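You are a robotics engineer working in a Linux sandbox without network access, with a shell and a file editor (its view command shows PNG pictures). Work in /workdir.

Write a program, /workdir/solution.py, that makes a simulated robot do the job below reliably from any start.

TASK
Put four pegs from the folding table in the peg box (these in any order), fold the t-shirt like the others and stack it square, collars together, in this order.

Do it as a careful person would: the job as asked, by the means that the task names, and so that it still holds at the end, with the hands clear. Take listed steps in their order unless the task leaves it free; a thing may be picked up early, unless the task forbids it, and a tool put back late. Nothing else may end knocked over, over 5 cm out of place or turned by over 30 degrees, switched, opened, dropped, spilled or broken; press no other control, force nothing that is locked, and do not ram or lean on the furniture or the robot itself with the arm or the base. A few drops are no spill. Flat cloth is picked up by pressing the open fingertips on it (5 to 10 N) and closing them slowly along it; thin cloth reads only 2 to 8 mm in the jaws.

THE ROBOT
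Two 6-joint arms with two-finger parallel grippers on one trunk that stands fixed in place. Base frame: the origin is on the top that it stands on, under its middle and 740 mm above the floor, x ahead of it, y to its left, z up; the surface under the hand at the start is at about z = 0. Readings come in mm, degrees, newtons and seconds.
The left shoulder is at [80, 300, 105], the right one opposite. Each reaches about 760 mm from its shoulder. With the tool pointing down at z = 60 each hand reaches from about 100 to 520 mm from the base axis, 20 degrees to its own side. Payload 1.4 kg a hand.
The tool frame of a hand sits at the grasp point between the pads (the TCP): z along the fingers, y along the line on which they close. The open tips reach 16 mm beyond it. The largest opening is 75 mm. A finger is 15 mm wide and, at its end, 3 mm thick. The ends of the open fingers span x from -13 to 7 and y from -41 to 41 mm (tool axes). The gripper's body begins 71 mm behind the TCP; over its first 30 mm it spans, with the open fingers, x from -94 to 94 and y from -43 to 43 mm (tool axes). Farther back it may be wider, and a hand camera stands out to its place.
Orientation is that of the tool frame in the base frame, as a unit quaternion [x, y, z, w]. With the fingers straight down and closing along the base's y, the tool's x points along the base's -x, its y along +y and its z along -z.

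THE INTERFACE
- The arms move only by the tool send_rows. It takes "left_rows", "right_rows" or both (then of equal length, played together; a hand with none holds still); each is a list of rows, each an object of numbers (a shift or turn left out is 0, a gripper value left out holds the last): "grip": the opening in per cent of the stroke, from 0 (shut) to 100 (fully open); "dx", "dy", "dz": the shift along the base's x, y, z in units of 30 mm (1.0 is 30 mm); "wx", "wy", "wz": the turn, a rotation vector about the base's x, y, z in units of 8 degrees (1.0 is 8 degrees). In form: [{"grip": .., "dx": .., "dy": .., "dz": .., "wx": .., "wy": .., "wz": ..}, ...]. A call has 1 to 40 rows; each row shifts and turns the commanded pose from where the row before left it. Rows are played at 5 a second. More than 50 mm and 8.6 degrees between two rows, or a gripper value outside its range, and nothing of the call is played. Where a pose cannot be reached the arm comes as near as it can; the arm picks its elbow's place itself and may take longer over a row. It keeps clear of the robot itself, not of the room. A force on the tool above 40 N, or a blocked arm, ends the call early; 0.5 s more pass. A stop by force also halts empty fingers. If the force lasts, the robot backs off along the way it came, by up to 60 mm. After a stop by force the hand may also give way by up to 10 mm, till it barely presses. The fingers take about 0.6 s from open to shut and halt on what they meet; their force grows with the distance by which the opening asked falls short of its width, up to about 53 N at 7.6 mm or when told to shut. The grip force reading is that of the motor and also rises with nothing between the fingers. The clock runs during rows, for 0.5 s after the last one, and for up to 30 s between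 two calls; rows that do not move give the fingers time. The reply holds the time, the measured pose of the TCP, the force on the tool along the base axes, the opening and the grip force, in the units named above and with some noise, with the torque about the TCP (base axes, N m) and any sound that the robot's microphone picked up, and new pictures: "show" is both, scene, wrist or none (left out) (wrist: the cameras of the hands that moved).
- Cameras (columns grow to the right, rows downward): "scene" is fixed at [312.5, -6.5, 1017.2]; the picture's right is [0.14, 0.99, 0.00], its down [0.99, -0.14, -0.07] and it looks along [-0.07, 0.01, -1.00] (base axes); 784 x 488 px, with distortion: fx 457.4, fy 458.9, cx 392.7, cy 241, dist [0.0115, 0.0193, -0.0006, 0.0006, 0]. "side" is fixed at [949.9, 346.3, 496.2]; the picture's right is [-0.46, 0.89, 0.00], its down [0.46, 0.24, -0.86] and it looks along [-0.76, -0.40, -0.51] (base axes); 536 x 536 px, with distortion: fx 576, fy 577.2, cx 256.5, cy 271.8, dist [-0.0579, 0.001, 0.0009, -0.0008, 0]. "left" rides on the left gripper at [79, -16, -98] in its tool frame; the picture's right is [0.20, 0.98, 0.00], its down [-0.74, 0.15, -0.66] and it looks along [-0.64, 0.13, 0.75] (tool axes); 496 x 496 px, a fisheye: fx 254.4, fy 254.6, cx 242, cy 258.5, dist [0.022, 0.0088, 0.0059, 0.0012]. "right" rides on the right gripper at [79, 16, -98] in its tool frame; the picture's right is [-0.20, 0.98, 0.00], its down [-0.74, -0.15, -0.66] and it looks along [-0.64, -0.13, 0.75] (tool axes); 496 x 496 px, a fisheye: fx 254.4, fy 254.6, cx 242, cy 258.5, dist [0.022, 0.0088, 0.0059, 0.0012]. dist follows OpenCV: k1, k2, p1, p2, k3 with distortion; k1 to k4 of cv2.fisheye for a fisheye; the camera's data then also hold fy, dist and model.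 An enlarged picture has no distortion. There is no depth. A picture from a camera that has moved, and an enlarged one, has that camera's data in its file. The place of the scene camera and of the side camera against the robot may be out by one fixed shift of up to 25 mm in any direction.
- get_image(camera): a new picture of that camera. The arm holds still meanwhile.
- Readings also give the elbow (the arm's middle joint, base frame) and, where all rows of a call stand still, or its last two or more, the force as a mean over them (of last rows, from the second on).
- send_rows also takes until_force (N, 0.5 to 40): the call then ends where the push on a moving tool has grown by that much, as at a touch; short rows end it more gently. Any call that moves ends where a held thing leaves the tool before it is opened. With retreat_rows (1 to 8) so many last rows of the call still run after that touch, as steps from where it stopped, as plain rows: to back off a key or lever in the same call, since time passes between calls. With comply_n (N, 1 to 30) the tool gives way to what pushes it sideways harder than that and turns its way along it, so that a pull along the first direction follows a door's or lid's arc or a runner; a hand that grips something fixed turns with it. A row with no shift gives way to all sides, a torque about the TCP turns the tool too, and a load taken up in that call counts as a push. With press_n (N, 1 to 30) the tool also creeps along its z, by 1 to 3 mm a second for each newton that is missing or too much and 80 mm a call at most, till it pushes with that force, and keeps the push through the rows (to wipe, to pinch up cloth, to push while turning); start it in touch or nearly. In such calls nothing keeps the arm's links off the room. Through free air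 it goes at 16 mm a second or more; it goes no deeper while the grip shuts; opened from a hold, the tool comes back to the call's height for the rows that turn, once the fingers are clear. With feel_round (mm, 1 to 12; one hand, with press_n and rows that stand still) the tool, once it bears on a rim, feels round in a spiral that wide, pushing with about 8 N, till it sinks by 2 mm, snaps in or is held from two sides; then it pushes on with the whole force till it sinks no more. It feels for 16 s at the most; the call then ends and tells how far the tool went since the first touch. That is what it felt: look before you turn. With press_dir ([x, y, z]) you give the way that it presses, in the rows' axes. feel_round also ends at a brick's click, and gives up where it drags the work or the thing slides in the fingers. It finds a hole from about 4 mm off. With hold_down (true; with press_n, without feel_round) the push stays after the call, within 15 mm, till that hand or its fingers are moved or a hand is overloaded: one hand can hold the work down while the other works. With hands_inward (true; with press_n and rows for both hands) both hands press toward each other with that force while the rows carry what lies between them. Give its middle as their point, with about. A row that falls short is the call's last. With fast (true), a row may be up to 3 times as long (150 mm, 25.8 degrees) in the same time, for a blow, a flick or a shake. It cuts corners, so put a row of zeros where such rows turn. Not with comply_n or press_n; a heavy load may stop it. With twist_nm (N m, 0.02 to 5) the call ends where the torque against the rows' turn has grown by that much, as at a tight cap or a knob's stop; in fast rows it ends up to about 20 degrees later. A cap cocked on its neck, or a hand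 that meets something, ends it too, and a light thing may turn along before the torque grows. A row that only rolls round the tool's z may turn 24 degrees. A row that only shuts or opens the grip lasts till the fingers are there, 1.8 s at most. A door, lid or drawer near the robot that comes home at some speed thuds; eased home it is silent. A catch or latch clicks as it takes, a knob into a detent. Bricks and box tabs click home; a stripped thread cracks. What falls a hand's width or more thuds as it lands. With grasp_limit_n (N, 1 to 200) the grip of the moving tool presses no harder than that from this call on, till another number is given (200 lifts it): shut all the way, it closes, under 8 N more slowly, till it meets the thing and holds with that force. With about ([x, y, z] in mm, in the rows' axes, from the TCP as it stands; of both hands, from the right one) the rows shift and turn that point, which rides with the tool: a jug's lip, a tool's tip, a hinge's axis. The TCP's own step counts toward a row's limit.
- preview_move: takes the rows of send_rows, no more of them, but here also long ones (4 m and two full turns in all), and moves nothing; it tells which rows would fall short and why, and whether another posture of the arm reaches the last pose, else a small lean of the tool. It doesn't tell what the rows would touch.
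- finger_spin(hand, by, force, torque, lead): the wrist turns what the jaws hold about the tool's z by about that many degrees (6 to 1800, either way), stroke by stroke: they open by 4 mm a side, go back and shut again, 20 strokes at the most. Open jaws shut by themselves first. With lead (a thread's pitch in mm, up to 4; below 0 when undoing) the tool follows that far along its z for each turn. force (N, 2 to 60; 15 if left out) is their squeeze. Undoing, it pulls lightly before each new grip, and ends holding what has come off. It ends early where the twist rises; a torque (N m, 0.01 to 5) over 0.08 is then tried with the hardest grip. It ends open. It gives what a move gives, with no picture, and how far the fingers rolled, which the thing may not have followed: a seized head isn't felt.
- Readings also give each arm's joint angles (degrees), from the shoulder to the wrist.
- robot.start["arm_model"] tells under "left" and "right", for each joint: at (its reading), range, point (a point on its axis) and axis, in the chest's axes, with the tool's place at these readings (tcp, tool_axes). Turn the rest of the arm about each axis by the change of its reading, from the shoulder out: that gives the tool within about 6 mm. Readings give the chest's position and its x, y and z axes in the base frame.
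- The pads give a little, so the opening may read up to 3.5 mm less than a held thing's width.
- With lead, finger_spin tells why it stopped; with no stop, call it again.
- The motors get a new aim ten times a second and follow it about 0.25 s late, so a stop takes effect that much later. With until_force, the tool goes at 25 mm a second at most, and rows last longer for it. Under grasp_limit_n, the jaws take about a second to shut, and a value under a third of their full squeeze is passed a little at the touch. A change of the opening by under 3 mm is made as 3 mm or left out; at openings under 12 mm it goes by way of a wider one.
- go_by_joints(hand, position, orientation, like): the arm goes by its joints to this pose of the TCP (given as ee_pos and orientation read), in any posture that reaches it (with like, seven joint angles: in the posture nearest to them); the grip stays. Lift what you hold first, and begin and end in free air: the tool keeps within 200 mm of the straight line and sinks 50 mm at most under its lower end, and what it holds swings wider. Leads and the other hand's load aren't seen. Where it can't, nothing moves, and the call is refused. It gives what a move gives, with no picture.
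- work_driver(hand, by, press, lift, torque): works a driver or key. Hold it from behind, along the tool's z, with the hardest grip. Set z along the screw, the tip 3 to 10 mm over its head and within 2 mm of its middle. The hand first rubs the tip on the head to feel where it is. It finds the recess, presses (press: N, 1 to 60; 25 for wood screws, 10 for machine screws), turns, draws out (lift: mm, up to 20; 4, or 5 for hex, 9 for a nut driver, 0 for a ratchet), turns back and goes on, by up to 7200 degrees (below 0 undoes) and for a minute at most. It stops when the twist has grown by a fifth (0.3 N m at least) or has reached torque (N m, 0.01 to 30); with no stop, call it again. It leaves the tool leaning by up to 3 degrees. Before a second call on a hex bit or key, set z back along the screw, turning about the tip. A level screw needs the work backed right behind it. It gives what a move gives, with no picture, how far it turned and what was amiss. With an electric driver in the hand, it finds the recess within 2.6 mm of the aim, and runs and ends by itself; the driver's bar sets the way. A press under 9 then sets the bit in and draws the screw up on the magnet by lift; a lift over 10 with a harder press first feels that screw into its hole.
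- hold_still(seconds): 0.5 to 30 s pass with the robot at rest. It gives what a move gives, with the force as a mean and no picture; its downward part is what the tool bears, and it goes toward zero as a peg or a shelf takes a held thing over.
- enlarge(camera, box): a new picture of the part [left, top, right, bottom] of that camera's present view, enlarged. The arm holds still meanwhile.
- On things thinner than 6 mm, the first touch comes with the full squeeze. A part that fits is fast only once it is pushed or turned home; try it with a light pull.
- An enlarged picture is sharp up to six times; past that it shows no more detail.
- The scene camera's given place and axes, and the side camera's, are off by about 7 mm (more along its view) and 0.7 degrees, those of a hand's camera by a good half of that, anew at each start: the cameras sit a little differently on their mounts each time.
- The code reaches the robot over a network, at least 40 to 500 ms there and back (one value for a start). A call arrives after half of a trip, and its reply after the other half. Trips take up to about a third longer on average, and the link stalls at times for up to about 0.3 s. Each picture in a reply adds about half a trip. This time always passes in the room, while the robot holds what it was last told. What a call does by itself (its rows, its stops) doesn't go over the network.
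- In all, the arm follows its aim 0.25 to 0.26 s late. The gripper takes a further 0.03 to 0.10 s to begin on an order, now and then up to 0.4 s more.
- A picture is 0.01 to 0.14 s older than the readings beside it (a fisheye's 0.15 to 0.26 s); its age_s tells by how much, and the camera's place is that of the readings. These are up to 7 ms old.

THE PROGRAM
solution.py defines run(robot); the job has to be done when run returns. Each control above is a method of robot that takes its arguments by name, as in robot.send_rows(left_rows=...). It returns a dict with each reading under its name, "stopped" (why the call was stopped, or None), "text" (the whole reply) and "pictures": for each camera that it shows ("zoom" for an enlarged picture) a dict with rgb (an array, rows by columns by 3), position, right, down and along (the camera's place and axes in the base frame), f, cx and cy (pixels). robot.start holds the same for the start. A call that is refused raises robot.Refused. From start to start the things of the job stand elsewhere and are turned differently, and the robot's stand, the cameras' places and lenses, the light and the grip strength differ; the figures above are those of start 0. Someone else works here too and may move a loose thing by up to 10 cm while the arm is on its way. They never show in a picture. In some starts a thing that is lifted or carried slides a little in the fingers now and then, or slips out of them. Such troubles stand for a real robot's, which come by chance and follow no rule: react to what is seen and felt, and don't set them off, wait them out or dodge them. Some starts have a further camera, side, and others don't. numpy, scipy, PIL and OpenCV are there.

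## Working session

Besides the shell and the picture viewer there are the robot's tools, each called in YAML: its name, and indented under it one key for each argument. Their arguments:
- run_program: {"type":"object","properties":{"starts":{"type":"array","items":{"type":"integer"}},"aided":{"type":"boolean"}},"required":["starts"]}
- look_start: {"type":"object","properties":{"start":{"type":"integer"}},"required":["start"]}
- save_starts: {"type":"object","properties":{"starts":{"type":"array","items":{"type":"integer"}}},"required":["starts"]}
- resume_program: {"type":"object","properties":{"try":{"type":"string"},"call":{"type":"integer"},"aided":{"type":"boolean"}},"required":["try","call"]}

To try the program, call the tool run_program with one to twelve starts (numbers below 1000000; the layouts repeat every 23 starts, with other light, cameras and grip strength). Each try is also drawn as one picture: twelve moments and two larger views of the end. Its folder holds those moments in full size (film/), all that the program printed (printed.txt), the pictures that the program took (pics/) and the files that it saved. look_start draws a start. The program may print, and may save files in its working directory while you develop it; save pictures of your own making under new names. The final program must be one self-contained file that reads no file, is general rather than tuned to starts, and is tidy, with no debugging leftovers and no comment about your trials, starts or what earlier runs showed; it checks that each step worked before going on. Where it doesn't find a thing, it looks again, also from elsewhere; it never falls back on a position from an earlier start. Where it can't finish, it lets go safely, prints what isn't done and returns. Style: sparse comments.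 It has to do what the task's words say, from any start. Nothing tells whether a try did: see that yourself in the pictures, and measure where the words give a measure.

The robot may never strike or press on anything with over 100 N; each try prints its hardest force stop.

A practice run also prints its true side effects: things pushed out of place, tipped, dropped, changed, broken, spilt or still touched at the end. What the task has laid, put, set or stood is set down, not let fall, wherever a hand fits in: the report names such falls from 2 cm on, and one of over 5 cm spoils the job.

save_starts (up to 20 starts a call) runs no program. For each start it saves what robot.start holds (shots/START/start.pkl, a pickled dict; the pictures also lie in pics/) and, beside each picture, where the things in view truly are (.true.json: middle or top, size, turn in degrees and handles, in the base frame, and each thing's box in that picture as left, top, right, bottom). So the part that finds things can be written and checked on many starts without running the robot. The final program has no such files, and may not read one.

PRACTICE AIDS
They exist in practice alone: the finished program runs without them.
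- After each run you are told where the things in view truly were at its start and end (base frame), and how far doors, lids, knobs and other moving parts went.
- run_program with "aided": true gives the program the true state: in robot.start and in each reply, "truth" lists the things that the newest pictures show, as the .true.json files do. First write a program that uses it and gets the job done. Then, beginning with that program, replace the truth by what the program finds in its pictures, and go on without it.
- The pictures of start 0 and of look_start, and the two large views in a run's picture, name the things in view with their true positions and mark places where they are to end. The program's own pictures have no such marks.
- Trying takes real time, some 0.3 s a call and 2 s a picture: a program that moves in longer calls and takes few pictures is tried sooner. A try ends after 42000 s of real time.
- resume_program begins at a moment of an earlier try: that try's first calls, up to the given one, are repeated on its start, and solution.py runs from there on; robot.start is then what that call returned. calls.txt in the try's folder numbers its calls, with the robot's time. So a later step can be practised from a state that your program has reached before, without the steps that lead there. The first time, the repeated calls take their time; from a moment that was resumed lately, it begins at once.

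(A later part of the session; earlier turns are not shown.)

```bash
cd /workdir; cat src/c_view.py src/d_things.py src/e_pegs.py
```

```text
CELL = 2.0
ORIGIN = np.array([-80.0, -660.0])
GRID = np.stack(np.meshgrid(np.arange(ORIGIN[0], 900, CELL), np.arange(ORIGIN[1], 660, CELL), indexing='ij'), -1)


def place_of(cells):
    return ORIGIN + CELL * np.asarray(cells, float)


def cell_of(points):
    return (np.asarray(points, float)[..., :2] - ORIGIN) / CELL


def disc(radius):
    return cv2.getStructuringElement(cv2.MORPH_ELLIPSE, (2 * int(round(radius / CELL)) + 1,) * 2)


def grown(mask, radius):
    change = cv2.dilate if radius > 0 else cv2.erode
    return change(mask.astype(np.uint8), disc(abs(radius))) > 0


def filled(polygon):
    mask = np.zeros(GRID.shape[:2], np.uint8)
    return cv2.fillPoly(mask, [np.round(cell_of(polygon)[:, ::-1] * 16).astype(np.int32)], 1, shift=4) > 0


def rectangle(centre, yaw, length, width):
    return centre + np.array([[1, 1], [-1, 1], [-1, -1], [1, -1]]) * (length / 2, width / 2) @ [way(yaw), way(yaw + 90)]


def largest(mask, weight=None):
    labels, count = ndimage.label(mask)
    if count == 0:
        return mask
    return labels == 1 + np.argmax(ndimage.sum(mask if weight is None else weight, labels, range(1, count + 1)))


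def sample(image, points):
    return ndimage.map_coordinates(image.astype(np.float32), np.moveaxis(cell_of(points), -1, 0), order=1)


def on_table(place, rays):
    return place[:2] - rays[:, :2] * place[2] / rays[:, 2:]


class View:
    """A picture with its camera's pose."""

    def __init__(self, picture, place=None, axes=None, clear=None):
        self.picture = picture
        self.place = np.array(picture['position'], float) if place is None else place
        self.axes = np.stack([picture['right'], picture['down'], picture['along']], 1) if axes is None else axes
        self.clear = np.ones(picture['rgb'].shape[:2], np.uint8) if clear is None else clear

    def moved(self, change):
        return View(self.picture, self.place + change[:3], rotation(change[3:]) @ self.axes, self.clear)

    def on_arm(self, arm, p, R):
        """The view as it truly lies when the tool reads as (p, R)."""
        q, S = arm.true_pose(p, R)
        place = q + S @ (R.T @ (self.place - p) + arm.errors[9:12])
        return View(self.picture, place, S @ rotation(arm.errors[12:15]) @ R.T @ self.axes, self.clear)

    def hide_gripper(self, p, R, opening):
        cam = self.picture
        v, u = np.indices(self.clear.shape)
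        a, b = (u - cam['cx']) / cam['f'], (v - cam['cy']) / cam['f']
        r = np.hypot(a, b) + 1e-6
        angle = r / (1 + cam.get('dist', [0])[0] * r * r)
        rays = np.stack([a / r * np.sin(angle), b / r * np.sin(angle), np.cos(angle)], -1) @ (R.T @ self.axes).T
        eye = R.T @ (self.place - p)
        hidden = r > 1.1
        for x in (14, -16):
            hit = eye + rays * ((x - eye[0]) / np.minimum(rays[..., :1], -1e-3))
            side, z = np.abs(hit[..., 1]) - opening / 2, hit[..., 2]
            hidden |= (z < 24) & (side > -7) & (side < 16 - 0.45 * z) | (z < -45)
        self.clear = (~hidden).astype(np.uint8)

    def pixels(self, points):
        cam = self.picture
        x, y, z = np.moveaxis((points - self.place) @ self.axes, -1, 0)
        k = cam.get('dist')
        if cam.get('model') == 'fisheye':
            r = np.hypot(x, y) + 1e-9
            t = np.arctan2(r, z)
            gain = t * np.polyval([*k[::-1], 1], t * t) / r
            a, b = x * gain, y * gain
        else:
            a, b = x / np.maximum(z, 1), y / np.maximum(z, 1)
            if k is not None:
                r2 = np.minimum(a * a + b * b, 2)
                gain = np.polyval([k[4], k[1], k[0], 1], r2)
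                a, b = (a * gain + 2 * k[2] * a * b + k[3] * (r2 + 2 * a * a),
                        b * gain + 2 * k[3] * a * b + k[2] * (r2 + 2 * b * b))
        return np.stack([cam['f'] * a + cam['cx'], cam.get('fy', cam['f']) * b + cam['cy']], -1)

    def plan(self, z=0.0):
        """The picture laid onto the level z, and where it shows something."""
        uv = self.pixels(np.dstack([GRID, np.full(GRID.shape[:2], z)])).astype(np.float32)
        rgb = cv2.remap(self.picture['rgb'].astype(np.float32), uv, None, cv2.INTER_LINEAR, borderMode=cv2.BORDER_REPLICATE)
        seen = cv2.remap(self.clear, uv, None, cv2.INTER_NEAREST) > 0
        return rgb + 4, seen & (self.slant() < 2.6)

    def slant(self):
        return np.hypot(*np.moveaxis(GRID - self.place[:2], -1, 0)) / self.place[2]

    def grain(self, slant=9.0):
        """The fine pattern of the bare table top."""
        rgb, seen = self.plan()
        r, g, b = cv2.split(cv2.GaussianBlur(rgb, (0, 0), 1))
        wood = grown(seen & (r > 1.1 * g) & (r < 2 * g) & (g > 1.03 * b) & (g < 2.6 * b) & (self.slant() < slant), -6)
        level = np.log(rgb.sum(2) + 10)
        fine = cv2.GaussianBlur(level, (0, 0), 0.9) - cv2.GaussianBlur(level, (0, 0), 3)
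        scale = 3 * np.median(np.abs(fine[wood])) if wood.any() else 1.0
        return (np.tanh(fine / scale) * wood).astype(np.float32), wood


def slopes(image):
    both = cv2.GaussianBlur(np.dstack([cv2.Sobel(image, -1, 1, 0), cv2.Sobel(image, -1, 0, 1)]), (0, 0), 0.8)
    return (both / (both.std((0, 1)) + 1e-6)).astype(np.float32)


def rough_match(view, reference, known):
    """The shift, rise and turn of a wrist view that best lays its grain on the reference."""
    grain, wood = view.grain(1.0)
    if (wood & known).sum() < 2000:
        return None
    middle, half, search = np.argwhere(wood & known).mean(0), 75, 36
    target = slopes(cv2.getRectSubPix(reference, (2 * (half + search),) * 2, tuple(middle[::-1])))
    tries = []
    for yaw, scale in itertools.product(np.arange(-7.5, 8, 1.5), np.arange(0.88, 1.13, 0.03)):
        warp = cv2.getRotationMatrix2D(tuple(middle[::-1]), yaw, scale)
        warp[:, 2] += half - 0.5 - middle[::-1]
        score = cv2.matchTemplate(target, slopes(cv2.warpAffine(grain, warp, (2 * half,) * 2)), cv2.TM_CCORR)
        tries.append((score.max(), yaw, scale, *np.unravel_index(score.argmax(), score.shape)))
    _, yaw, scale, i, j = max(tries)
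    place = at(place_of(middle + (i - search, j - search)), 0) + scale * rot_z(yaw) @ (view.place - at(place_of(middle), 0))
    return np.r_[place - view.place, 0, 0, yaw]


def patch_matches(view, reference, known, search, slant):
    """Rays of the view, the table points they match, weights across the grain, and the patches tried."""
    grain, wood = view.grain(slant)
    n, edge = 16, 16 + search
    share = cv2.blur((wood & known).astype(np.float32), (2 * n, 2 * n))
    cells = edge + 12 * np.argwhere(share[edge:-edge:12, edge:-edge:12] > 0.7)
    found = []
    for r, c in cells:
        score = cv2.matchTemplate(reference[r - edge:r + edge, c - edge:c + edge], grain[r - n:r + n, c - n:c + n],
                                  cv2.TM_CCOEFF_NORMED).astype(float)
        i, j = np.unravel_index(score.argmax(), score.shape)
        if score[i, j] < 0.45 or not 0 < min(i, j) <= max(i, j) < 2 * search:
            continue
        s = score[i - 1:i + 2, j - 1:j + 2]
        mixed = (s[0, 2] + s[2, 0] - s[0, 0] - s[2, 2]) / 4
        curve = np.array([[2 * s[1, 1] - s[0, 1] - s[2, 1], mixed], [mixed, 2 * s[1, 1] - s[1, 0] - s[1, 2]]])
        if np.linalg.det(curve) > 1e-6:
            step = np.linalg.solve(curve, [s[2, 1] - s[0, 1], s[1, 2] - s[1, 0]]) / 2
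            if np.abs(step).max() < 1.5:
                found.append((at(place_of((r, c)), 0), place_of((r + i - search, c + j - search) + step),
                              np.linalg.cholesky(curve / np.trace(curve)).T))
    if len(found) < 10:
        return None
    points, targets, weights = map(np.array, zip(*found))
    return (points - view.place) @ view.axes, targets, weights, len(cells)


def mismatch(view, rays, targets, weights):
    return np.einsum('nij,nj->ni', weights, on_table(view.place, rays @ view.axes.T) - targets).ravel()


def match_grain(view, reference, known):
    """Matches between a wrist view and the scene camera's plan of the table, or None where unsure."""
    change = rough_match(view, reference, known)
    if change is None:
        return None
    for search, slant, spread in ((5, 0.8, 2.0), (5, 1.1, 1.5), (4, 1.4, 1.0), (3, 1.6, 0.5)):
        found = patch_matches(view.moved(change), reference, known, search, slant)
        if found is None:
            return None
        change = optimize.least_squares(lambda x: np.r_[mismatch(view.moved(x), *found[:3]), x[:3] / 60, x[3:] / 8],
                                        change, loss='cauchy', f_scale=spread).x
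    close = np.abs(mismatch(view.moved(change), *found[:3])).reshape(-1, 2).max(1) < 0.8
    return [part[close] for part in found[:3]] if close.sum() > max(25, 0.55 * found[3]) else None


def adjust(scene, shots, arms, homes):
    """Fits the arms' errors to (hand, reading, view, matches) shots; returns the scene camera's error."""
    spread = np.r_[[15.0] * 3, [0.6] * 3, np.tile([1.5] * 6 + [0.5] * 3 + [2.5] * 3 + [0.3] * 3 + [25] * 3, 2)]
    usual = np.zeros(42)
    usual[[12, 30]] = 0.8

    def residuals(x):
        arms['left'].errors, arms['right'].errors = x[6:24], x[24:]
        true_scene, parts = scene.moved(x[:6]), [(x - usual) / spread]
        parts += [(arms[hand].true_pose(p, R)[0] - p) / 2 for hand, (p, R) in homes.items()]
        for hand, reading, view, (rays, targets, weights) in shots:
            sights = (np.c_[targets, np.zeros(len(targets))] - scene.place) @ scene.axes @ true_scene.axes.T
            error = mismatch(view.on_arm(arms[hand], *reading), rays, on_table(true_scene.place, sights), weights)
            parts.append(6 * np.arcsinh(error / 2) / math.sqrt(len(error)))
        return np.concatenate(parts)

    best = optimize.least_squares(residuals, usual, x_scale=spread, max_nfev=30).x
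    residuals(best)
    return best[:6]


BOX = (140.0, 100.0, 40.0)
PILE_TOP = 42.0


def tints(view, z, table=None):
    """Brightness, redness and blueness against the table's wood, and where they are known."""
    rgb, seen = view.plan(z)
    if table is not None:
        seen &= table
    r, g, b = cv2.split(np.log(rgb))
    shades = np.stack([g, r - g, b - g])
    wood = seen & (r > g + 0.1) & (g > b) & (np.abs(GRID - (330, 0)) < 330).all(-1)
    level = np.median(shades[:, wood], 1) if wood.sum() > 200 else (4.7, 0.35, -0.4)
    return (*(shades - np.reshape(level, (3, 1, 1))), seen)


def find_table(views):
    """The table top as [[x0, y0], [x1, y1]]; sides out of view are left open."""
    wood, seen = np.zeros((2, *GRID.shape[:2]), bool)
    for view in views:
        _, red, blue, shown = tints(view, 0.0)
        red, blue = (cv2.GaussianBlur(c, (0, 0), 1.5) for c in (red, blue))
        shown &= ~seen & (view.slant() < 1.6)
        wood |= shown & np.where(blue < -0.3, (red > 0.02) & (red < 0.3), (np.abs(red + 0.25 * blue) < 0.07) & (blue < 0.4))
        seen |= shown
    limits = np.zeros((2, 2))
    for axis, strips in ((0, (-240, -80, 80, 240)), (1, (180, 300, 420, 540, 610))):
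        bands = [seen & (np.abs(GRID[..., 1 - axis] - strip) < 35) for strip in strips]
        counts = np.array([band.sum(1 - axis) for band in bands])
        share = (np.array([(wood & band).sum(1 - axis) for band in bands]) / np.maximum(counts, 20)).max(0)
        share = np.where((counts > 20).sum(0) > 2, share - 0.6, 0.001)
        middle = int(cell_of((330, 0))[axis])
        limits[0, axis] = ORIGIN[axis] + CELL * (middle - np.argmax(np.cumsum(share[middle::-1])))
        limits[1, axis] = ORIGIN[axis] + CELL * (middle + np.argmax(np.cumsum(share[middle:])))
    return limits


def find_box(view, table, guess=None):
    """Centre and yaw of the green box, from its outline."""
    bright, red, blue, seen = tints(view, BOX[2] / 2, grown(table, 30))
    rgb = view.plan(BOX[2] / 2)[0]
    green = seen & (red < -0.3) & (rgb[..., 1] > 1.14 * rgb[..., 2]) & (rgb[..., 1] > 0.97 * rgb[..., 0])
    green = grown(grown(green, -2), 2)
    green &= largest(grown(green, 16), green)
    if green.sum() < 700:
        return None
    cells = np.argwhere(green)
    hull = cv2.convexHull(place_of(cells).astype(np.float32))[:, 0]
    gain = np.where(filled(hull), 1.0, -1.0 * seen).astype(np.float32)
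    rows = np.cumsum(gain, 1)

    def loss(x):
        corners = rectangle(x[:2], x[2], *BOX[:2]) - view.place[:2]
        scales = (view.place[2] - BOX[2] / 2) / (view.place[2] - np.array([0, BOX[2]]))
        outline = cv2.convexHull((view.place[:2] + np.vstack([corners * s for s in scales])).astype(np.float32), clockwise=True)[:, 0]
        ring = np.linspace(outline, np.roll(outline, -1, 0), 41).transpose(1, 0, 2)
        return float((sample(rows, (ring[:, 1:] + ring[:, :-1]) / 2 - (0, CELL / 2)) * np.diff(ring[..., 0])).sum()) * -1

    centre, _, yaw = cv2.minAreaRect(hull)
    starts = [np.r_[centre, yaw + turn] for turn in (0, 45, 90, 135)] + ([np.r_[guess[0], guess[1]]] if guess else [])
    fits = [optimize.minimize(loss, x, method='Nelder-Mead', options=dict(
        initial_simplex=np.vstack([x, x + 10 * np.eye(3)]), xatol=0.3, fatol=5)) for x in starts]
    best = min(fits, key=lambda fit: fit.fun).x
    return best[:2], best[2] if guess is None else guess[1] + wrap(best[2] - guess[1], 180)


def find_pegs(view, table):
    """(centre, yaw) of the pale bars of a peg's size."""
    bright, red, blue, seen = tints(view, 13.0, table)
    smooth = cv2.GaussianBlur(bright, (0, 0), 0.7)
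    ground = cv2.medianBlur(np.clip(128 + 80 * smooth, 0, 255).astype(np.uint8), 31)
    contrast = np.where(seen & (np.abs(red + 0.08) < 0.25) & (blue < 0.5), smooth - (ground - 128.0) / 80, 0)
    labels, count = ndimage.label(grown(grown(contrast > 0.14, 4), -4))
    bare = (np.abs(red) < 0.14) & (np.abs(blue) < 0.45) & (np.abs(bright) < 0.6)
    pegs = []
    for index, window in enumerate(ndimage.find_objects(labels), 1):
        blob = labels[window] == index
        if not 80 < blob.sum() < 900:
            continue
        peak = np.percentile(contrast[window][blob], 85)
        points = GRID[window][blob & (contrast[window] > 0.5 * peak)]
        if peak < 0.22 or len(points) < 50:
            continue
        axis = np.linalg.eigh(np.cov(points.T))[1][:, 1]
        frame = np.array([axis, (-axis[1], axis[0])])
        low, high = np.percentile(points @ frame.T, (0.5, 99.5), axis=0)
        centre = (low + high) / 2 @ frame
        ring = filled(rectangle(centre, heading(axis), 130, 70)) & ~filled(rectangle(centre, heading(axis), 100, 40)) & seen
        if 62 < (high - low)[0] < 98 and 7 < (high - low)[1] < 26 and bare[ring].sum() > 0.45 * ring.sum():
            pegs.append((centre, heading(axis)))
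    return pegs


def measure_packet(mask):
    """Centre, yaw, length and width of a folded shirt's outline."""
    points = GRID[mask]
    _, (a, b), yaw = cv2.minAreaRect(points.astype(np.float32))
    yaw += 0 if a > b else 90
    for _ in range(3):
        along, across = points @ way(yaw), points @ way(yaw + 90)
        stations = along.min() + np.ptp(along) * np.linspace(0.2, 0.8, 9)
< truncated lines 312-361 >
... robot knows it: calibration, the pile, and the work with pegs and box."""

    def __init__(self, rig):
        self.rig = rig
        self.limits = self.table = None
        self.pile = None
        self.box = self.box_home = None

    def look(self, region=None):
        self.rig.park()
        return self.rig.scene_view(region)

    def headroom(self, hand, w):
        """How far the gripper's body stays off the box and the pile."""
        points, gaps = self.rig.arms[hand].shell(w), []
        for centre, yaw, length, width, top in ((*self.box, *BOX), (*self.pile, PILE_TOP)):
            beside = np.abs((points[:, :2] - centre) @ rot_z(yaw)[:2, :2]) - (length / 2, width / 2)
            gaps.append(np.c_[beside, points[:, 2] - top].max(1).min())
        return min(gaps)

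    def survey(self):
        """Relates both arms to the scene camera by the wood grain, then measures the pile."""
        rig = self.rig
        scene = self.look()
        self.mark_table([scene])
        reference, known = scene.grain()
        shots, glances = [], []
        for hand in HANDS:
            matched = 0
            for i, (x, y, yaw) in enumerate(SURVEY_POSES):
                if i >= 6 and matched >= 4:
                    break
                rig.travel({hand: waypoint((x, y * SIDE[hand]), 160, yaw * SIDE[hand])}, opening=0, rest=1)
                glances.append((hand, rig.reading(hand), rig.wrist_view(hand)))
                matches = match_grain(glances[-1][2], reference, known & self.table)
                note('grain', hand, i, None if matches is None else len(matches[0]))  # dev
                if matches is not None:
                    shots.append((*glances[-1], matches))
                    matched += 1
            rig.park()
        rig.scene_error = adjust(scene, shots, rig.arms, rig.homes)
        note('calibration', rig.scene_error, rig.arms['left'].errors, rig.arms['right'].errors)  # dev
        for hand in HANDS:
            rig.sync(hand, rig.sent[hand])
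        views = [scene.moved(rig.scene_error)] + [view.on_arm(rig.arms[h], *reading) for h, reading, view in glances]
        self.mark_table(views)
        self.measure_pile(views)

    def mark_table(self, views):
        self.limits = find_table(views)
        self.table = ((GRID > self.limits[0]) & (GRID < self.limits[1])).all(-1)
        note('table', self.limits.ravel())  # dev

    def measure_pile(self, views):
        masks = [pile_mask(view, self.table)[0] for view in views]
        spots = [GRID[m].mean(0) for m in sorted(masks, key=lambda m: abs(m.sum() - 10000))[:2] if m.sum() > 400]
        for spot in spots + [np.array(s, float) for s in SEARCH_SPOTS]:
            for radius in (150, 180, 210):
                view = self.rig.peek(spot, radius)
                if view is None:
                    break
                pile = find_pile(view, self.table)
                note('pile', spot, pile)  # dev
                if pile and dist(pile[0], spot) < 45 and 150 < pile[3] < pile[2] < 300:
                    self.pile = pile
                    return
                mask = pile_mask(view, self.table)[0]
                if mask.sum() < 1500:
                    break
                spot = GRID[mask].mean(0)

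    def search(self, finder):
        """What a finder makes of the scene picture or, failing that, of wrist pictures round the table."""
        found = finder(self.look())
        for spot in SEARCH_SPOTS:
            if found or not sample(self.table, np.array([spot], float))[0]:
                continue
            view = self.rig.peek(np.array(spot, float), 170)
            found = view and finder(view)
        return found

    def locate_box(self, guess=None):
        box = self.search(lambda view: find_box(view, self.table, guess))
        if not box:
            raise Failed('the peg box was not found')
        return box

    def loose_pegs(self, view, box):
        taken = filled(rectangle(*box, *BOX[:2])) | ~grown(self.table, -30)
        for arm in self.rig.arms.values():
            taken |= filled(rectangle(arm.base + (0, 130 * arm.side), 0, 130, 380))
        if self.pile:
            taken |= grown(filled(rectangle(*self.pile)), 12)
        return [peg for peg in find_pegs(view, self.table) if sample(taken, peg[0][None])[0] < 0.5]

    def stow_pegs(self):
        stowed, tries, box = 0, [], None
        for _ in range(14):
            view = self.look()
            box = find_box(view, self.table, box) or self.locate_box()
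            pegs = self.loose_pegs(view, box)
            note('pegs', stowed, box, pegs)  # dev
            if not pegs and stowed >= 4:
                return
            pegs = pegs or self.search(lambda v: self.loose_pegs(v, box))
            if not pegs:
                break
            peg = min(pegs, key=lambda p: dist(p[0], box[0]) + 500 * sum(dist(p[0], t) < 20 for t in tries))
            earlier = sum(dist(peg[0], t) < 20 for t in tries)
            tries.append(peg[0])
            stowed += self.stow(peg, box, PEG_SLOTS[min(stowed, 3)], view, earlier)
        if stowed < 4:
            raise Failed(f'only {stowed} of the four pegs are in the box')

    def grips(self, hand, p, closing, opening, height, tilts=(0,)):
        """(cost, waypoint) of the ways to stand the fingertips at a height over p, closing along a heading."""
        arm, found = self.rig.arms[hand], []
        for yaw, lean, tilt in itertools.product(arm.yaws(p, closing), range(-36, 37, 6), tilts):
            w = waypoint(p, 0, yaw, lean * way(yaw) + tilt * way(yaw + 90))
            w[2] = height + tip_drop(w, opening)
            if arm.margin(w) > 4 and arm.margin(raised(w, w[2] + 25)) > 2:
                found.append((abs(lean) + 2.5 * abs(tilt) + 0.03 * abs(yaw - arm.radial(p)) + 0.01 * arm.span(p), w))
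        return sorted(found, key=lambda option: option[0])

    def carried(self, hand, pick, start, goal, rise):
        """Waypoints that bring a thing, held at pick, from the pose start to the pose goal or its half turn."""
        arm, found = self.rig.arms[hand], []
        for turn in wrap(goal[1] - start[1], 180) + np.array([0, -180, 180]):
            w = raised(moved(pick, start, (goal[0], start[1] + turn)), pick[2] + rise)
            if abs(w[3] - arm.radial(w)) < 114 and arm.margin(w) > 4:
                found.append(w)
        return found

    def plan_peg(self, peg, goals, skip):
        """Hand, pick and place for the first of the goals that the arms can serve."""
        refused = set()
        for (goal, rise), shift in itertools.product(goals, (0, 24, -24)):
            picks = [(cost, hand, pick) for hand in HANDS for cost, pick in
                     self.grips(hand, peg[0] + shift * way(peg[1]), peg[1] + 90, 36, 2, (0, 7, -7, 14, -14))]
            options = [(cost + 0.02 * abs(place[3] - pick[3]), hand, pick, place) for cost, hand, pick in picks
                       if (hand, *pick) not in refused for place in self.carried(hand, pick, peg, goal, rise)]
            options.sort(key=lambda option: option[0])
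            for _, hand, pick, place in options[2 * skip:][:10]:
                inward = pick - np.r_[9 * unit(pick[:2] - self.rig.arms[hand].base), 4, 0, 0, 0]
                path = [raised(pick, 90), inward, pick, raised(pick, 90), raised(place, 90), place]
                if self.rig.can_follow({hand: path}):
                    return hand, pick, place, goal
                if not self.rig.can_follow({hand: path[:3]}):
                    refused.add((hand, *pick))
        return None

    def stow(self, peg, box, slot, view, skip):
        """Brings a peg into the box, or to a free spot that both hands reach. Returns whether it is in the box."""
        rig = self.rig

        def seat(box):
            return box[0] + slot[0] * way(box[1] + 90), box[1] + slot[1]

        _, red, blue, seen = tints(view, 0.0, self.table)
        taken = ~seen | (np.abs(red) > 0.2)
        for centre, yaw in find_pegs(view, self.table):
            taken |= filled(rectangle(centre, yaw, 90, 30))
        room = ndimage.distance_transform_edt(~grown(grown(taken, -3), 3)) * CELL
        free = GRID.reshape(-1, 2)[np.argmax(np.minimum(room, 90) - 0.15 * np.linalg.norm(GRID - (280, 0), axis=-1))]
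        goals = [(seat(box), slot[2])] + [((free, yaw), 1) for yaw in (0, 60, 120)]
        plan = self.plan_peg(peg, goals, skip) or self.plan_peg(peg, goals, 0)
        note('plan', plan)  # dev
        if plan is None:
            return False
        hand, pick, place, goal = plan
        to_box = goal is goals[0][0]
        rig.travel({hand: raised(pick, 85)}, opening=38, rest=1)
        others = [p[0] for p in find_pegs(view, self.table) if dist(p[0], peg[0]) > 5]
        close = [p[0] - peg[0] for p in find_pegs(rig.wrist_view(hand), self.table)
                 if dist(p[0], peg[0]) < 130 and all(dist(p[0], other) > 20 for other in others)]
        note('hover', close)  # dev
        if close and min(map(np.linalg.norm, close)) > 14 and not skip:
            return False
        rig.move({hand: raised(pick, 45)}, speed=150)
        rig.move({hand: raised(pick, pick[2] - 7)}, speed=45, rest=1)
        note('touch', rig.pos(hand) - pick[:3])  # dev
        if rig.pos(hand)[2] > pick[2] + 9:
            rig.move({hand: raised(pick, 85)})
            return False
        rig.move({hand: raised(pick, rig.pos(hand)[2] + 1)}, speed=45)
        rig.jaws(hand, 0)
        if not 8 < rig.width(hand) < 24:
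            rig.jaws(hand, 38)
            return False
        heap = grown(shirt_mask(view, self.table, 50.0), 60)
        way_over = np.array(rig.arms[hand].route(pick, place, 0))[:, :2]
        height = 145 if sample(heap, np.linspace(way_over[:-1], way_over[1:], 6)).any() else 85
        rig.move({hand: rig.arms[hand].route(pick, place, height) + [raised(place, 85)]}, rest=1)
        if to_box and rig.width(hand) > 8:
            now = find_box(rig.wrist_view(hand), self.table, box)
            note('box', now and (now[0] - box[0], wrap(now[1] - box[1], 180)))  # dev
            if now and (dist(now[0], box[0]) > 9 or abs(wrap(now[1] - box[1], 180)) > 8):
                box = self.locate_box()
                options = self.carried(hand, pick, peg, seat(box), slot[2])
                to_box = bool(options)
                place = options[0] if options else raised(pick, pick[2] + 1)
                rig.travel({hand: raised(place, 85)}, rest=1)
        if rig.width(hand) < 8:
            return False
        rig.move({hand: raised(place, 62)}, speed=120)
        seated = rig.move({hand: place}, speed=50, rest=1)
        held, sunk = rig.width(hand), rig.pos(hand)[2] - place[2]
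        note('place', seated, held, sunk)  # dev
        rig.jaws(hand, held + 7)
        rig.move({hand: rig.here(hand, 80)}, speed=150)
        return to_box and held > 8

    def plan_drag(self, stations):
        """Hand and waypoints that drag the box by a wall through poses (centre, yaw)."""
        box, options = self.box, []
        for hand, side in itertools.product(HANDS, (0, 90, 180, 270)):
            arm = self.rig.arms[hand]
            wall = box[0] + way(box[1] + side) * (BOX[side % 180 // 90] / 2 - 4)
            for cost, pick in self.grips(hand, wall, box[1] + side, 8, 24, (0, 6, -6)):
                path = [pick] + [moved(pick, box, station) for station in stations]
                if all(arm.margin(w) > 4 and abs(w[3] - arm.radial(w)) < 114 for w in path):
                    crowding = max(0, 6 - arm.room(arm.sweep([raised(pick, 95)] + path + [raised(path[-1], 95)])))
                    options.append((cost + 10 * (side % 180 > 0) + 4 * crowding, hand, path))
        options.sort(key=lambda option: option[0])
        for _, hand, path in options[:20]:
            if self.rig.can_follow({hand: [raised(path[0], 95)] + path + [raised(path[-1], 95)]}):
                return hand, path, stations[-1]
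        return None

    def drag_box(self, hand, path, goal):
        rig = self.rig
        rig.park([OTHER[hand]])
        rig.travel({hand: raised(path[0], 95)}, opening=32, rest=1)
        if not self.box_stands(hand):
            return
        outward = unit(path[0][:2] - self.box[0])
        for offset in (0, 10, -10):
            pick = path[0] + np.r_[offset * outward, 0, 0, 0, 0]
            rig.move({hand: [raised(pick, 72), pick]}, speed=70, rest=1)
            note('wall', offset, rig.pos(hand) - pick[:3])  # dev
            if rig.pos(hand)[2] < pick[2] + 9:
                rig.jaws(hand, 0, grasp_limit_n=25)
                if 2 < rig.width(hand) < 15 and rig.move({hand: path[1:]}, speed=130, rest=1):
                    self.box = goal
                rig.jaws(hand, 22, grasp_limit_n=200)
                break
            rig.move({hand: raised(pick, 72)})
        rig.move({hand: rig.here(hand, 95)}, speed=150, rest=1)
        self.box_stands(hand)

    def box_stands(self, hand):
        """Whether the box is where it is thought to be; if not, its pose is put right."""
        now = find_box(self.rig.wrist_view(hand), self.table, self.box) or self.locate_box(self.box)
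        note('box', now, self.box)  # dev
        if dist(now[0], self.box[0]) < 15 and abs(now[1] - self.box[1]) < 10:
            return True
        self.box = now
        return False

    def slide_box(self, goal):
        """Brings the box to a pose; near the trunk it goes straight in and out."""
        for _ in range(6):
            centre, yaw = self.box
            note('slide', self.box, goal)  # dev
            if dist(centre, goal[0]) < 18 and abs(yaw - goal[1]) < 10:
                return
            leave = enter = []
            if dist(centre, goal[0]) > 45:
                leave = [(np.array([190.0, centre[1]]), yaw)] if centre[0] < 170 else []
                enter = [(goal[0] + (140, 0), goal[1])] if goal[0][0] < 100 else []
            halfway = np.array([280.0, (centre[1] + goal[0][1]) / 2]), (yaw + goal[1]) / 2
            plan = self.plan_drag(leave + enter + [goal]) or self.plan_drag(leave + [halfway])
            if plan is None:
                return
            self.drag_box(*plan)

    def clear_box(self):
        """Slides the box beside the trunk, to make room for the shirt."""
        self.box = self.box_home = self.locate_box()
        x = max(self.limits[0, 0], -45) + BOX[0] / 2 + 6
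        for side in math.copysign(1, self.box[0][1]) * np.array([1, -1]):
            self.slide_box((np.array([x, 124 * side]), self.box[1] - wrap(self.box[1], 180)))
            if self.box[0][0] < 70:
                return
        raise Failed('the peg box could not be moved out of the way')

    def restore_box(self):
        if self.box_home:
            self.slide_box(self.box_home)
            if dist(self.box[0], self.box_home[0]) > 40 or abs(self.box[1] - self.box_home[1]) > 25:
                raise Failed('the peg box is not back in its place')
```

```bash
cd /workdir; sed -n 100,143p src/d_things.py; sed -n 1,12p src/e_pegs.py; cat src/f_shirt.py src/g_cloth.py
```

```text
    yaw += 0 if a > b else 90
    for _ in range(3):
        along, across = points @ way(yaw), points @ way(yaw + 90)
        stations = along.min() + np.ptp(along) * np.linspace(0.2, 0.8, 9)
        middles = [(c.max() + c.min()) / 2 for c in (across[np.abs(along - s) < 7] for s in stations)]
        yaw += math.degrees(np.polyfit(stations, middles, 1)[0])
    frame = np.array([way(yaw), way(yaw + 90)])
    low, high = np.percentile(points @ frame.T, (0.03, 99.97), axis=0)
    return (low + high) / 2 @ frame, yaw, *(high - low + CELL)


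def pile_mask(view, table):
    bright, red, blue, seen = tints(view, PILE_TOP - 8)
    rgb = view.plan(PILE_TOP - 8)[0]
    warm = seen & (rgb[..., 0] > 1.03 * rgb[..., 1]) & (rgb[..., 1] > 1.15 * rgb[..., 2]) & (red > -0.36)
    yellow = np.where(warm, 0.2 * np.clip(bright, -1, 0.6) - red - 0.4 * np.maximum(blue, -1), 0).astype(np.float32)
    broad = cv2.GaussianBlur(yellow * table, (0, 0), 14)
    mask = (cv2.GaussianBlur(yellow, (0, 0), 0.8) > max(0.1, 0.5 * broad.max())) & grown(table, 40)
    core = np.maximum(broad - 0.6 * broad.max(), 0)
    shades = cv2.GaussianBlur(np.dstack([red, np.maximum(blue, -0.8), bright]), (0, 0), 0.8)
    for refine in (True, True, False):
        mask = largest(grown(grown(ndimage.binary_fill_holes(grown(grown(mask, 4), -4)), -6), 6), core)
        if not refine or mask.sum() < 1500:
            break
        hull = filled(cv2.convexHull(GRID[mask].astype(np.float32))[:, 0])
        inside, outside = shades[grown(hull, -6) & warm], shades[grown(hull, 50) & ~grown(hull, 20) & warm & table]
        if min(len(inside), len(outside)) > 200:
            levels = np.median(inside, 0), np.median(outside, 0)
            axis = np.linalg.solve(np.cov(inside.T) + np.cov(outside.T) + np.diag([1e-4, 1e-3, 0.03]), levels[0] - levels[1])
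            mask = warm & grown(hull, 35) & ((shades - sum(levels) / 2) @ axis > 0)
    return mask, bright, seen


def find_pile(view, table):
    """Centre, heading of the collar end, length and width of the pile's top shirt; None if it is cut off."""
    mask, bright, seen = pile_mask(view, table)
    if mask.sum() < 5000 or (grown(mask, 6) & ~seen).sum() > 60:
        return None
    centre, yaw, length, width = measure_packet(mask)
    notch = filled(cv2.convexHull(GRID[mask].astype(np.float32))[:, 0]) & ~mask
    relief = np.abs(cv2.GaussianBlur(bright, (0, 0), 1.5) - cv2.GaussianBlur(bright, (0, 0), 5)) * grown(mask, -22)
    ends = [filled(rectangle(centre + s * way(yaw) * (length / 2 - 45), yaw, 90, 110)) for s in (1, -1)]
    votes = sum((cue[ends[0]].sum() - cue[ends[1]].sum()) / (cue[ends[0] | ends[1]].sum() + floor) for cue, floor in ((notch, 60), (relief, 1)))
    return centre, yaw + (0 if votes > 0 else 180), length, width


SURVEY_POSES = ((230, 100, -50), (420, 130, 30), (330, 240, -10), (330, -110, -100), (490, 110, -85), (210, -50, -45),
                (300, 40, -70), (380, 200, -60), (260, 160, -100))
PEG_SLOTS = ((23, 0, 7), (-23, 0, 7), (0, 0, 9), (0, 28, 23))
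SEARCH_SPOTS = ((300, -200), (300, 200), (500, 0), (200, 0), (500, -350), (500, 350), (250, -450), (680, -100))


class Bench:
    """The table as the robot knows it: calibration, the pile, and the work with pegs and box."""

    def __init__(self, rig):


HALF_SHIRT = np.array([(0, 155), (272, 160), (260, 203), (345, 243), (392, 160), (432, 55), (420, 30), (416, 0)], float)
SHIRT = np.vstack([HALF_SHIRT, HALF_SHIRT[-2::-1] * (1, -1)])
SHIRT_LENGTH = 432.0


class Frame:
    """Coordinates along a heading (s) and to the left of it (u)."""

    def __init__(self, origin, head):
        self.origin, self.head = np.array(origin, float), head
        self.axes = np.array([way(head), way(head + 90)])

    def __call__(self, *su):
        return self.origin + np.squeeze(su) @ self.axes

    def of(self, points):
        return (points - self.origin) @ self.axes.T


def cloth_in(view, table, z=4.0):
    """Where a view shows the shirt, where its white print, and where anything at all."""
    rgb, seen = view.plan(z)
    r, g, b = cv2.split(rgb)
    blue = grown(grown(seen & table & (b > 1.2 * r) & (b > 1.05 * g), -2), 2)
    within = ndimage.binary_fill_holes(grown(grown(blue, 20), -20))
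    white = grown(grown(seen & within & ~blue & (r < 1.5 * b) & (g > 1.1 * np.median(g[blue] if blue.any() else g)), -2), 2)
    return blue | white, white, seen


def shirt_mask(view, table, z=4.0):
    return ndimage.binary_fill_holes(largest(cloth_in(view, table, z)[0]))


def outline(mask, tolerance=0.0):
    contour = max(cv2.findContours(mask.astype(np.uint8), cv2.RETR_EXTERNAL, cv2.CHAIN_APPROX_NONE)[0], key=len)
    return place_of((cv2.approxPolyDP(contour, tolerance / CELL, True) if tolerance else contour)[:, 0, ::-1])


def depth_in(mask):
    """Distance from the mask's edge, negative outside."""
    inner, outer = (cv2.distanceTransform(m.astype(np.uint8), cv2.DIST_L2, 5) for m in (mask, ~mask))
    return CELL * np.where(mask, inner - 0.5, 0.5 - outer)


def along(corners, step=10.0):
    return np.vstack([np.linspace(a, b, max(2, int(dist(a, b) / step))) for a, b in zip(corners, corners[1:])])


def inward(mask, point):
    points = GRID[mask]
    return unit(points[np.linalg.norm(points - point, axis=1) < 45].mean(0) - point)


def loose_end(mask):
    """The tip of the lobe that sticks out most from a heap, and by how much it does."""
    rim = outline(largest(grown(grown(mask, -12), 12)))
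    beyond = -sample(depth_in(grown(grown(mask, -30), 30)), rim)
    return rim[beyond.argmax()], beyond.max()


def farthest(mask, point):
    rim = outline(mask)
    return rim[np.argmax(np.linalg.norm(rim - point, axis=1))]


def find_hem(mask, head, tolerance):
    """Frame in the middle of the hem, expected to head one way, and the hem's corners; None if no hem shows."""
    depth, found = depth_in(mask), []
    for left, right in itertools.permutations(outline(mask, 6), 2):
        half = dist(left, right) / 2
        hem = Frame((left + right) / 2, heading(left - right) - 90)
        if 120 < half < 170 and sample(depth, hem([(70, 0)] * 2))[0] > 40:
            misfit = sample(depth, hem(along([(110, half), (0, half), (0, -half), (110, -half)])))
            found.append((np.sqrt(np.mean(misfit ** 2)) + 0.12 * abs(half - 153) + 4 * (abs(wrap(hem.head - head)) > 40), hem, left, right))
    best = min(found, key=lambda option: option[0], default=None)
    note('hem', best and (best[0], best[1].origin, best[1].head, dist(*best[2:])))  # dev
    return best[1:] if best and best[0] < tolerance else None


def register(mask, frame, limits=(-200, 200)):
    """The frame moved so that the shirt's sides and neck, as far as they lie within limits across it, fit the outline."""
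    pattern = along(np.vstack([SHIRT[-1:], SHIRT]))
    s, u = pattern.T
    pattern = pattern[(u > limits[0]) & (u < limits[1]) & (s > 60) & ((s < 250) | (np.abs(u) < 120))]
    depth = depth_in(mask)
    fit = optimize.least_squares(lambda x: sample(depth, Frame(frame.origin + x[:2] - 100, frame.head + (x[2] - 100) / 3)(pattern)),
                                 np.full(3, 100.0), diff_step=0.01, loss='soft_l1', f_scale=3).x - 100
    return Frame(frame.origin + fit[:2], frame.head + fit[2] / 3)


def flaws(mask, hem):
    """How far the outline misses that of the spread shirt, at the body and at the sleeves."""
    half = along(np.array([(45, 0), (45, 155), (250, 160), (385, 135), (432, 55), (416, 0)], float))
    depth, s = depth_in(mask), hem.of(outline(mask))[:, 0]
    body = max(-sample(depth, hem(np.vstack([half, half * (1, -1)]))).min(), -s.min(), s.max() - SHIRT_LENGTH)
    return body, -sample(depth, hem([(315, 190), (315, -190)])).min()


JAW = 35.0
TURNS = (0, 20, -20, 40, -40, 65, -65, 90)


class Spoilt(Exception):
    """A move with the cloth went wrong; the shirt has to be looked at anew."""


class Cloth:
    """Seeing, pinching and laying the shirt. The stage tells how it was laid last, and held by which points."""

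    def __init__(self, bench):
        self.bench, self.rig = bench, bench.rig
        self.frame = self.choose_frame()
        self.stage, self.held = 'heap', {}
        self.print_shows = False
        self.misses = 0

    def choose_frame(self):
        """Where the spread shirt lies clear of pile, table edge and trunk, and within reach of both hands."""
        bench, arms = self.bench, self.rig.arms
        room = depth_in(bench.table & ~filled(rectangle(*bench.pile)) & (GRID[..., 0] > 85))
        seen = View(self.rig.robot.start['pictures']['scene']).moved(self.rig.scene_error).plan()[1].astype(np.float32)
        shirt, swept = along(SHIRT, 30), along(np.array([(90, 240), (400, 200), (460, 0), (400, -200), (90, -240)], float), 30)

        def cost(frame):
            excess = [2 * (20 - sample(room, frame(shirt)).min()), -sample(room, frame(swept)).min()]
            for hand, arm in arms.items():
                side = SIDE[hand]
                across = frame(40, -140 * side)
                pole = abs(arm.base @ way(heading(across - arm.base) + 90))
                excess += [1.5 * (178 - arm.span(frame(25, 140 * side))), 0.4 * (arm.span(across) - 480), 2 * (120 - pole),
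                           0.4 * (arm.span(frame(330, -50 * side)) - 540), 0.7 * (arm.span(frame(470, 140 * side)) - 590)]
            return np.sum(np.maximum(excess, 0) ** 2) + 3 * abs(frame.head) + 600 * (1 - sample(seen, frame(shirt)).mean())

        frames = [Frame((x, y), head) for x in range(108, 205, 8) for y in range(-120, 81, 10) for head in range(-40, 41, 5)]
        best = min(frames, key=cost)
        note('frame', best.origin, best.head, cost(best))  # dev
        return best

    def see(self):
        """The shirt's mask on the table, pieced together from as many pictures as it takes."""
        view = self.bench.look(self.frame([(-30, -300), (-30, 300), (500, 300), (500, -300)]))
        cloth, white, known = np.zeros((3, *GRID.shape[:2]), bool)
        spots = [np.array(spot, float) for spot in SEARCH_SPOTS]
        for attempt in range(10):
            if view is not None:
                shown, pale, seen = cloth_in(view, self.bench.table)
                seen = grown(seen, -4)
                cloth |= shown & seen & ~known
                white |= pale & seen & ~known
                known |= seen
            mask = ndimage.binary_fill_holes(largest(cloth))
            cut = grown(mask, 6) & ~known & self.bench.table
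            if mask.sum() > 3000 and (cut.sum() < 15 or attempt > 4):
                self.print_shows = (white & mask).sum() > 100
                note('mask', np.packbits(mask))  # dev
                return mask
            if attempt == 0:
                view = self.rig.scene_view()
            else:
                view = self.rig.peek(GRID[largest(cut)].mean(0) if mask.sum() > 500 and cut.any() else spots.pop(0), 130)
        raise Failed('the t-shirt was not found')

    def footprint(self, mask):
        """A heap's mask less the table that it merely hides from the scene camera."""
        centre = GRID[mask].mean(0)
        behind = heading(centre - self.rig.robot.start['pictures']['scene']['position'][:2])
        for turn in (0, 100, -100, 180):
            if loose_end(mask)[1] >= 24:
                break
            view = self.rig.peek(centre + 110 * way(behind + turn), 110)
            if view is not None:
                shown, _, seen = cloth_in(view, self.bench.table)
                carved = largest(mask & (grown(shown, 2) | ~grown(seen, -4)))
                mask = ndimage.binary_fill_holes(carved) if carved.sum() > 0.6 * mask.sum() else mask
        return mask

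    def pinches(self, hand, p, closing, strictness=0.3):
        """(cost, waypoint) of the ways to pinch at p, closing as nearly as may be along a heading."""
        return [(0.6 * cost + strictness * abs(turn), w - np.r_[8 * attitude(w)[:2, 2], 0, 0, 0, 0]) for turn in TURNS
                for cost, w in self.bench.grips(hand, p, closing + turn, JAW, 0, (0, 6, -6, 12, -12))]

    def tip_pinches(self, hand, mask, tip):
        into = inward(mask, tip)
        return self.pinches(hand, tip + (18 + 4 * self.misses) * into, heading(into))

    def shortlist(self, hand, options, onward):
        """(cost, path, spheres) of a hand's cheapest pinches that differ and that keep the arm clear."""
        arm, kept, attitudes = self.rig.arms[hand], [], []
        for cost, w in sorted(options, key=lambda option: option[0]):
            R = attitude(w)
            if len(kept) < 30 and all(np.sum(R * other) < 1 + 2 * math.cos(math.radians(9)) for other in attitudes):
                attitudes.append(R)
                path = [raised(w, 70), w] + onward(hand, w)
                spheres = arm.sweep(path)
                room = min(arm.room(spheres), self.bench.headroom(hand, w), self.bench.headroom(hand, path[-1]))
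                kept += [(cost + 3 * max(0, 8 - room), path, spheres)] if room > -3 else []
        return kept

    def choose(self, options, onward=lambda hand, w: []):
        """The paths, from above the pinch on, of the best pinches that the hands can make together; else None."""
        def cost(both):
            gap = gaps_between(both[0][2], both[1][2]).min() if len(both) > 1 else 99
            return sum(option[0] for option in both) + 3 * max(0, 14 - gap) + 6 * max(0, 4 - gap)

        lists = [self.shortlist(hand, found, onward) for hand, found in options.items()]
        ranked, refused = [(cost(both), both) for both in itertools.product(*lists)], []
        for _ in range(min(14, len(ranked))):
            _, both = min(ranked, key=lambda r: r[0] + 12 * sum(option is other for option in r[1] for other in refused))
            ranked = [r for r in ranked if r[1] is not both]
            paths = {hand: option[1] for hand, option in zip(options, both)}
            note('try', cost(both), [option[0] for option in both])  # dev
            if self.rig.can_follow(paths):
                return paths
            refused += both
        return None

    def pinch(self, paths, creep=None, jaw=JAW):
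        """Presses the open fingertips on the cloth and closes them slowly, shifting by creep meanwhile."""
        rig = self.rig
        grips = {hand: path[1] for hand, path in paths.items()}
        note('pinch', grips)  # dev
        rig.park([hand for hand in HANDS if hand not in grips])
        if not rig.travel({hand: path[0] for hand, path in paths.items()}, opening=jaw):
            raise Spoilt('the arms did not get to the cloth')
        rig.move({h: [raised(w, w[2] + 24), raised(w, w[2] - 9 - 2 * self.misses)] for h, w in grips.items()}, speed=[150, 58])
        lacking = {h: np.clip(8 - (rig.pos(h)[2] - rig.aim[h][2]), 0, 8) for h in grips}
        note('lacking', lacking, {h: rig.pos(h) - w[:3] for h, w in grips.items()})  # dev
        rig.play({h: [rig.here(h, rig.aim[h][2] - lacking[h] + wiggle, share * creep[h] if creep else (0, 0))
                      for share, wiggle in ((0, -1.2), (0.3, 0), (0.55, -1.2), (0.8, 0), (1, -1.2))] for h in grips},
                 {1: 0.77 * jaw, 2: 0.55 * jaw, 3: 12, 4: 0})
        if not self.holding(grips):
            self.misses = min(self.misses + 1, 3)
            self.let_go(grips)
            raise Spoilt('a pinch came up empty')
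        self.misses = 0
        self.stage = 'heap'

    def holding(self, hands):
        return all(self.rig.width(hand) > 0.4 for hand in hands)

    def let_go(self, hands, shifts=None, speed=20):
        rig, shifts = self.rig, shifts or dict.fromkeys(hands, (0, 0))
        rig.move({h: [rig.here(h, rig.aim[h][2] + rise, shifts[h]) for rise in (0, 20, 55)] for h in hands},
                 speed=[speed, 60, 200], opening=[26, None, None])

    def carry(self, paths, speed=230.0, **options):
        """Moves the held cloth; after a slip or a stop one hand lays it out."""
        if self.rig.move(paths, speed, **options) and self.holding(paths):
            return
        note('carry failed', self.rig.last['text'][:200])  # dev
        held = [hand for hand in paths if self.holding([hand])]
        for hand in paths:
            if hand not in held[:1]:
                self.let_go([hand])
                self.rig.park([hand])
        if held:
            self.draw_out(held[0], held[0], 'rough')
        raise Spoilt('the cloth slipped or the arm was stopped')

    def over(self, hand, p, z, yaw=None):
        az = self.rig.arms[hand].radial(p)
        return waypoint(p, z, az if yaw is None else az + np.clip(yaw - az, -95, 95))

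    def draw_out(self, hand, side, stage):
        """Lifts the shirt clear and lays it out long, with the held point toward a side."""
        rig = self.rig
        start, end = self.frame(np.array([(55, -190), (345, 235)] if hand == side else [(345, -220), (95, 210)]) * (1, SIDE[side]))
        here = rig.aim[hand]
        rig.move({hand: [raised(here, max(here[2], 130)), self.over(hand, (here[:2] * 3 + start) / 4, max(here[2], 400)),
                         self.over(hand, start, 560)]}, 320)
        if self.holding([hand]):
            rig.move({hand: [self.over(hand, start, 520), self.over(hand, end + 0.06 * (start - end), 50), self.over(hand, end, 24)]},
                     [230, 230, 110])
        if self.holding([hand]):
            self.stage, self.held = stage, {side: end}
        self.let_go([hand])

    def lay_line(self, mask, tip, side, stage='line'):
        options = {hand: self.tip_pinches(hand, mask, tip) for hand in HANDS}
        for hand in sorted(HANDS, key=lambda h: min((cost for cost, _ in options[h]), default=999)):
            paths = self.choose({hand: options[hand]})
            if paths:
                self.pinch(paths)
                return self.draw_out(hand, side, stage)
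        self.stage = 'heap'
        raise Spoilt('the tip is out of reach')

    def lay_pair(self, mask, tips, stage):
        """Hangs the shirt taut from two tips and lays it toward the trunk."""
        rig, frame = self.rig, self.frame
        drop, widest, step = (410, 300, 12) if stage == 'hem' else (345, 480, 24)
        paths = self.choose({hand: self.tip_pinches(hand, mask, tips[hand]) for hand in HANDS})
        if paths is None:
            side = min(HANDS, key=lambda hand: np.abs(frame.of(tips[hand]) - (200, 0)).max())
            return self.lay_line(mask, tips[side], side)
        grips = {hand: path[1] for hand, path in paths.items()}
        span = grips['left'][:2] - grips['right'][:2]
        gap, turn = float(np.linalg.norm(span)) - 10, wrap(frame.head + 90 - heading(span))

        def both(s, z):
            return {h: self.over(h, frame(s, SIDE[h] * gap / 2), z, grips[h][3] + turn) for h in HANDS}

        def fits(s, z):
            return all(rig.arms[h].fitted(w) is not None and rig.arms[h].room(rig.arms[h].sweep(w)) > 4 for h, w in both(s, z).items())

        self.pinch(paths)
        self.carry({h: [rig.here(h, 120), both(290, drop + 60)[h]] for h in HANDS}, 300)
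        slack = gap - dist(rig.pos('left'), rig.pos('right'))
        while gap + step < widest:
            gap += step
            self.carry(both(290, drop + 60))
            lag = gap - dist(rig.pos('left'), rig.pos('right')) - slack
            note('stretch', gap, lag, slack)  # dev
            if lag > 7:
                gap -= lag
                break
        near = next((s for s in range(25, 200, 5) if fits(s, 22)), 200)
        far = next((s for s in range(near + drop + 90, 200, -5) if fits(s, drop + 25)), 200)
        note('lay', gap, near, far)  # dev
        stations = (far, drop + 25), (near + 45, 50), (near, 22)
        self.carry({h: [both(*station)[h] for station in stations] for h in HANDS}, [260, 230, 110])
        self.let_go(HANDS)
        self.stage, self.held = stage, {h: w[:2] for h, w in both(near, 0).items()}

    def held_tip(self, mask, side, away):
        """The tip of the outline by which the shirt was held on a side."""
        rim = outline(mask)
        offsets = np.linalg.norm(rim - self.held[side], axis=1)
        close = rim[offsets < offsets.min() + 35]
        return close[np.argmax(np.linalg.norm(close - away, axis=1))]

    def open_further(self, mask):
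        """One step from a heap by way of a line, the diagonal and the sleeves to a shirt laid by its hem."""
        if self.stage == 'heap':
            mask = self.footprint(mask)
            tip, lobe = loose_end(mask)
            note('lobe', tip, lobe)  # dev
            return self.lay_line(mask, tip, 'right', 'line' if lobe >= 17 else 'rough')
        if self.stage in ('rough', 'line'):
            side, = self.held
            tip = farthest(mask, self.held[side])
            if self.stage == 'rough':
                return self.lay_line(mask, tip, OTHER[side])
            return self.lay_pair(mask, {side: self.held_tip(mask, side, tip), OTHER[side]: tip}, 'diagonal')
        hem = find_hem(mask, self.frame.head + 180, 9 if self.stage == 'sleeves' else 5)
        if hem:
            lead = (hem[1] - hem[2]) @ self.frame.axes[1]
            swap = self.print_shows if abs(lead) < 130 else lead < 0
            return self.lay_pair(mask, dict(zip(HANDS, hem[:0:-1] if swap else hem[1:])), 'hem')
        rim = outline(mask)
        tip = rim[np.argmax(self.frame.of(rim)[:, 0])]
        side = max(HANDS, key=lambda hand: dist(self.held[hand], tip))
        if self.stage == 'sleeves':
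            return self.lay_line(mask, tip, OTHER[side])
        if self.print_shows:
            return self.lay_line(mask, tip, side)
        return self.lay_pair(mask, {side: self.held_tip(mask, side, tip), OTHER[side]: tip}, 'sleeves')

    def spread(self):
        """Opens the shirt out on its front, with the collar away from the trunk. Returns its mask and hem frame."""
        repeats = 0
        for _ in range(18):
            mask = self.see()
            note('stage', self.stage, self.print_shows)  # dev
            try:
                if self.stage != 'hem':
                    self.open_further(mask)
                    continue
                hem = find_hem(mask, self.frame.head, 7.5)
                if hem and abs(wrap(hem[0].head - self.frame.head)) < 30 and not self.print_shows:
                    fit = register(mask, hem[0])
                    body, sleeves = flaws(mask, fit)
                    note('open', body, sleeves, fit.origin, fit.head)  # dev
                    if body < 18 + 4 * repeats and sleeves < 12 + 20 * repeats and dist(fit.origin, self.frame.origin) < 60:
                        return mask, fit
                    repeats += 1
                    if repeats % 2:
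                        self.lay_pair(mask, dict(zip(HANDS, hem[1:])), 'hem')
                        continue
                corner = self.held_tip(mask, 'left' if self.print_shows else 'right', self.frame(200, 0))
                self.lay_line(mask, corner, 'right')
            except Spoilt as trouble:
                note('spoilt', trouble)  # dev
        raise Failed('the t-shirt could not be spread out')
```

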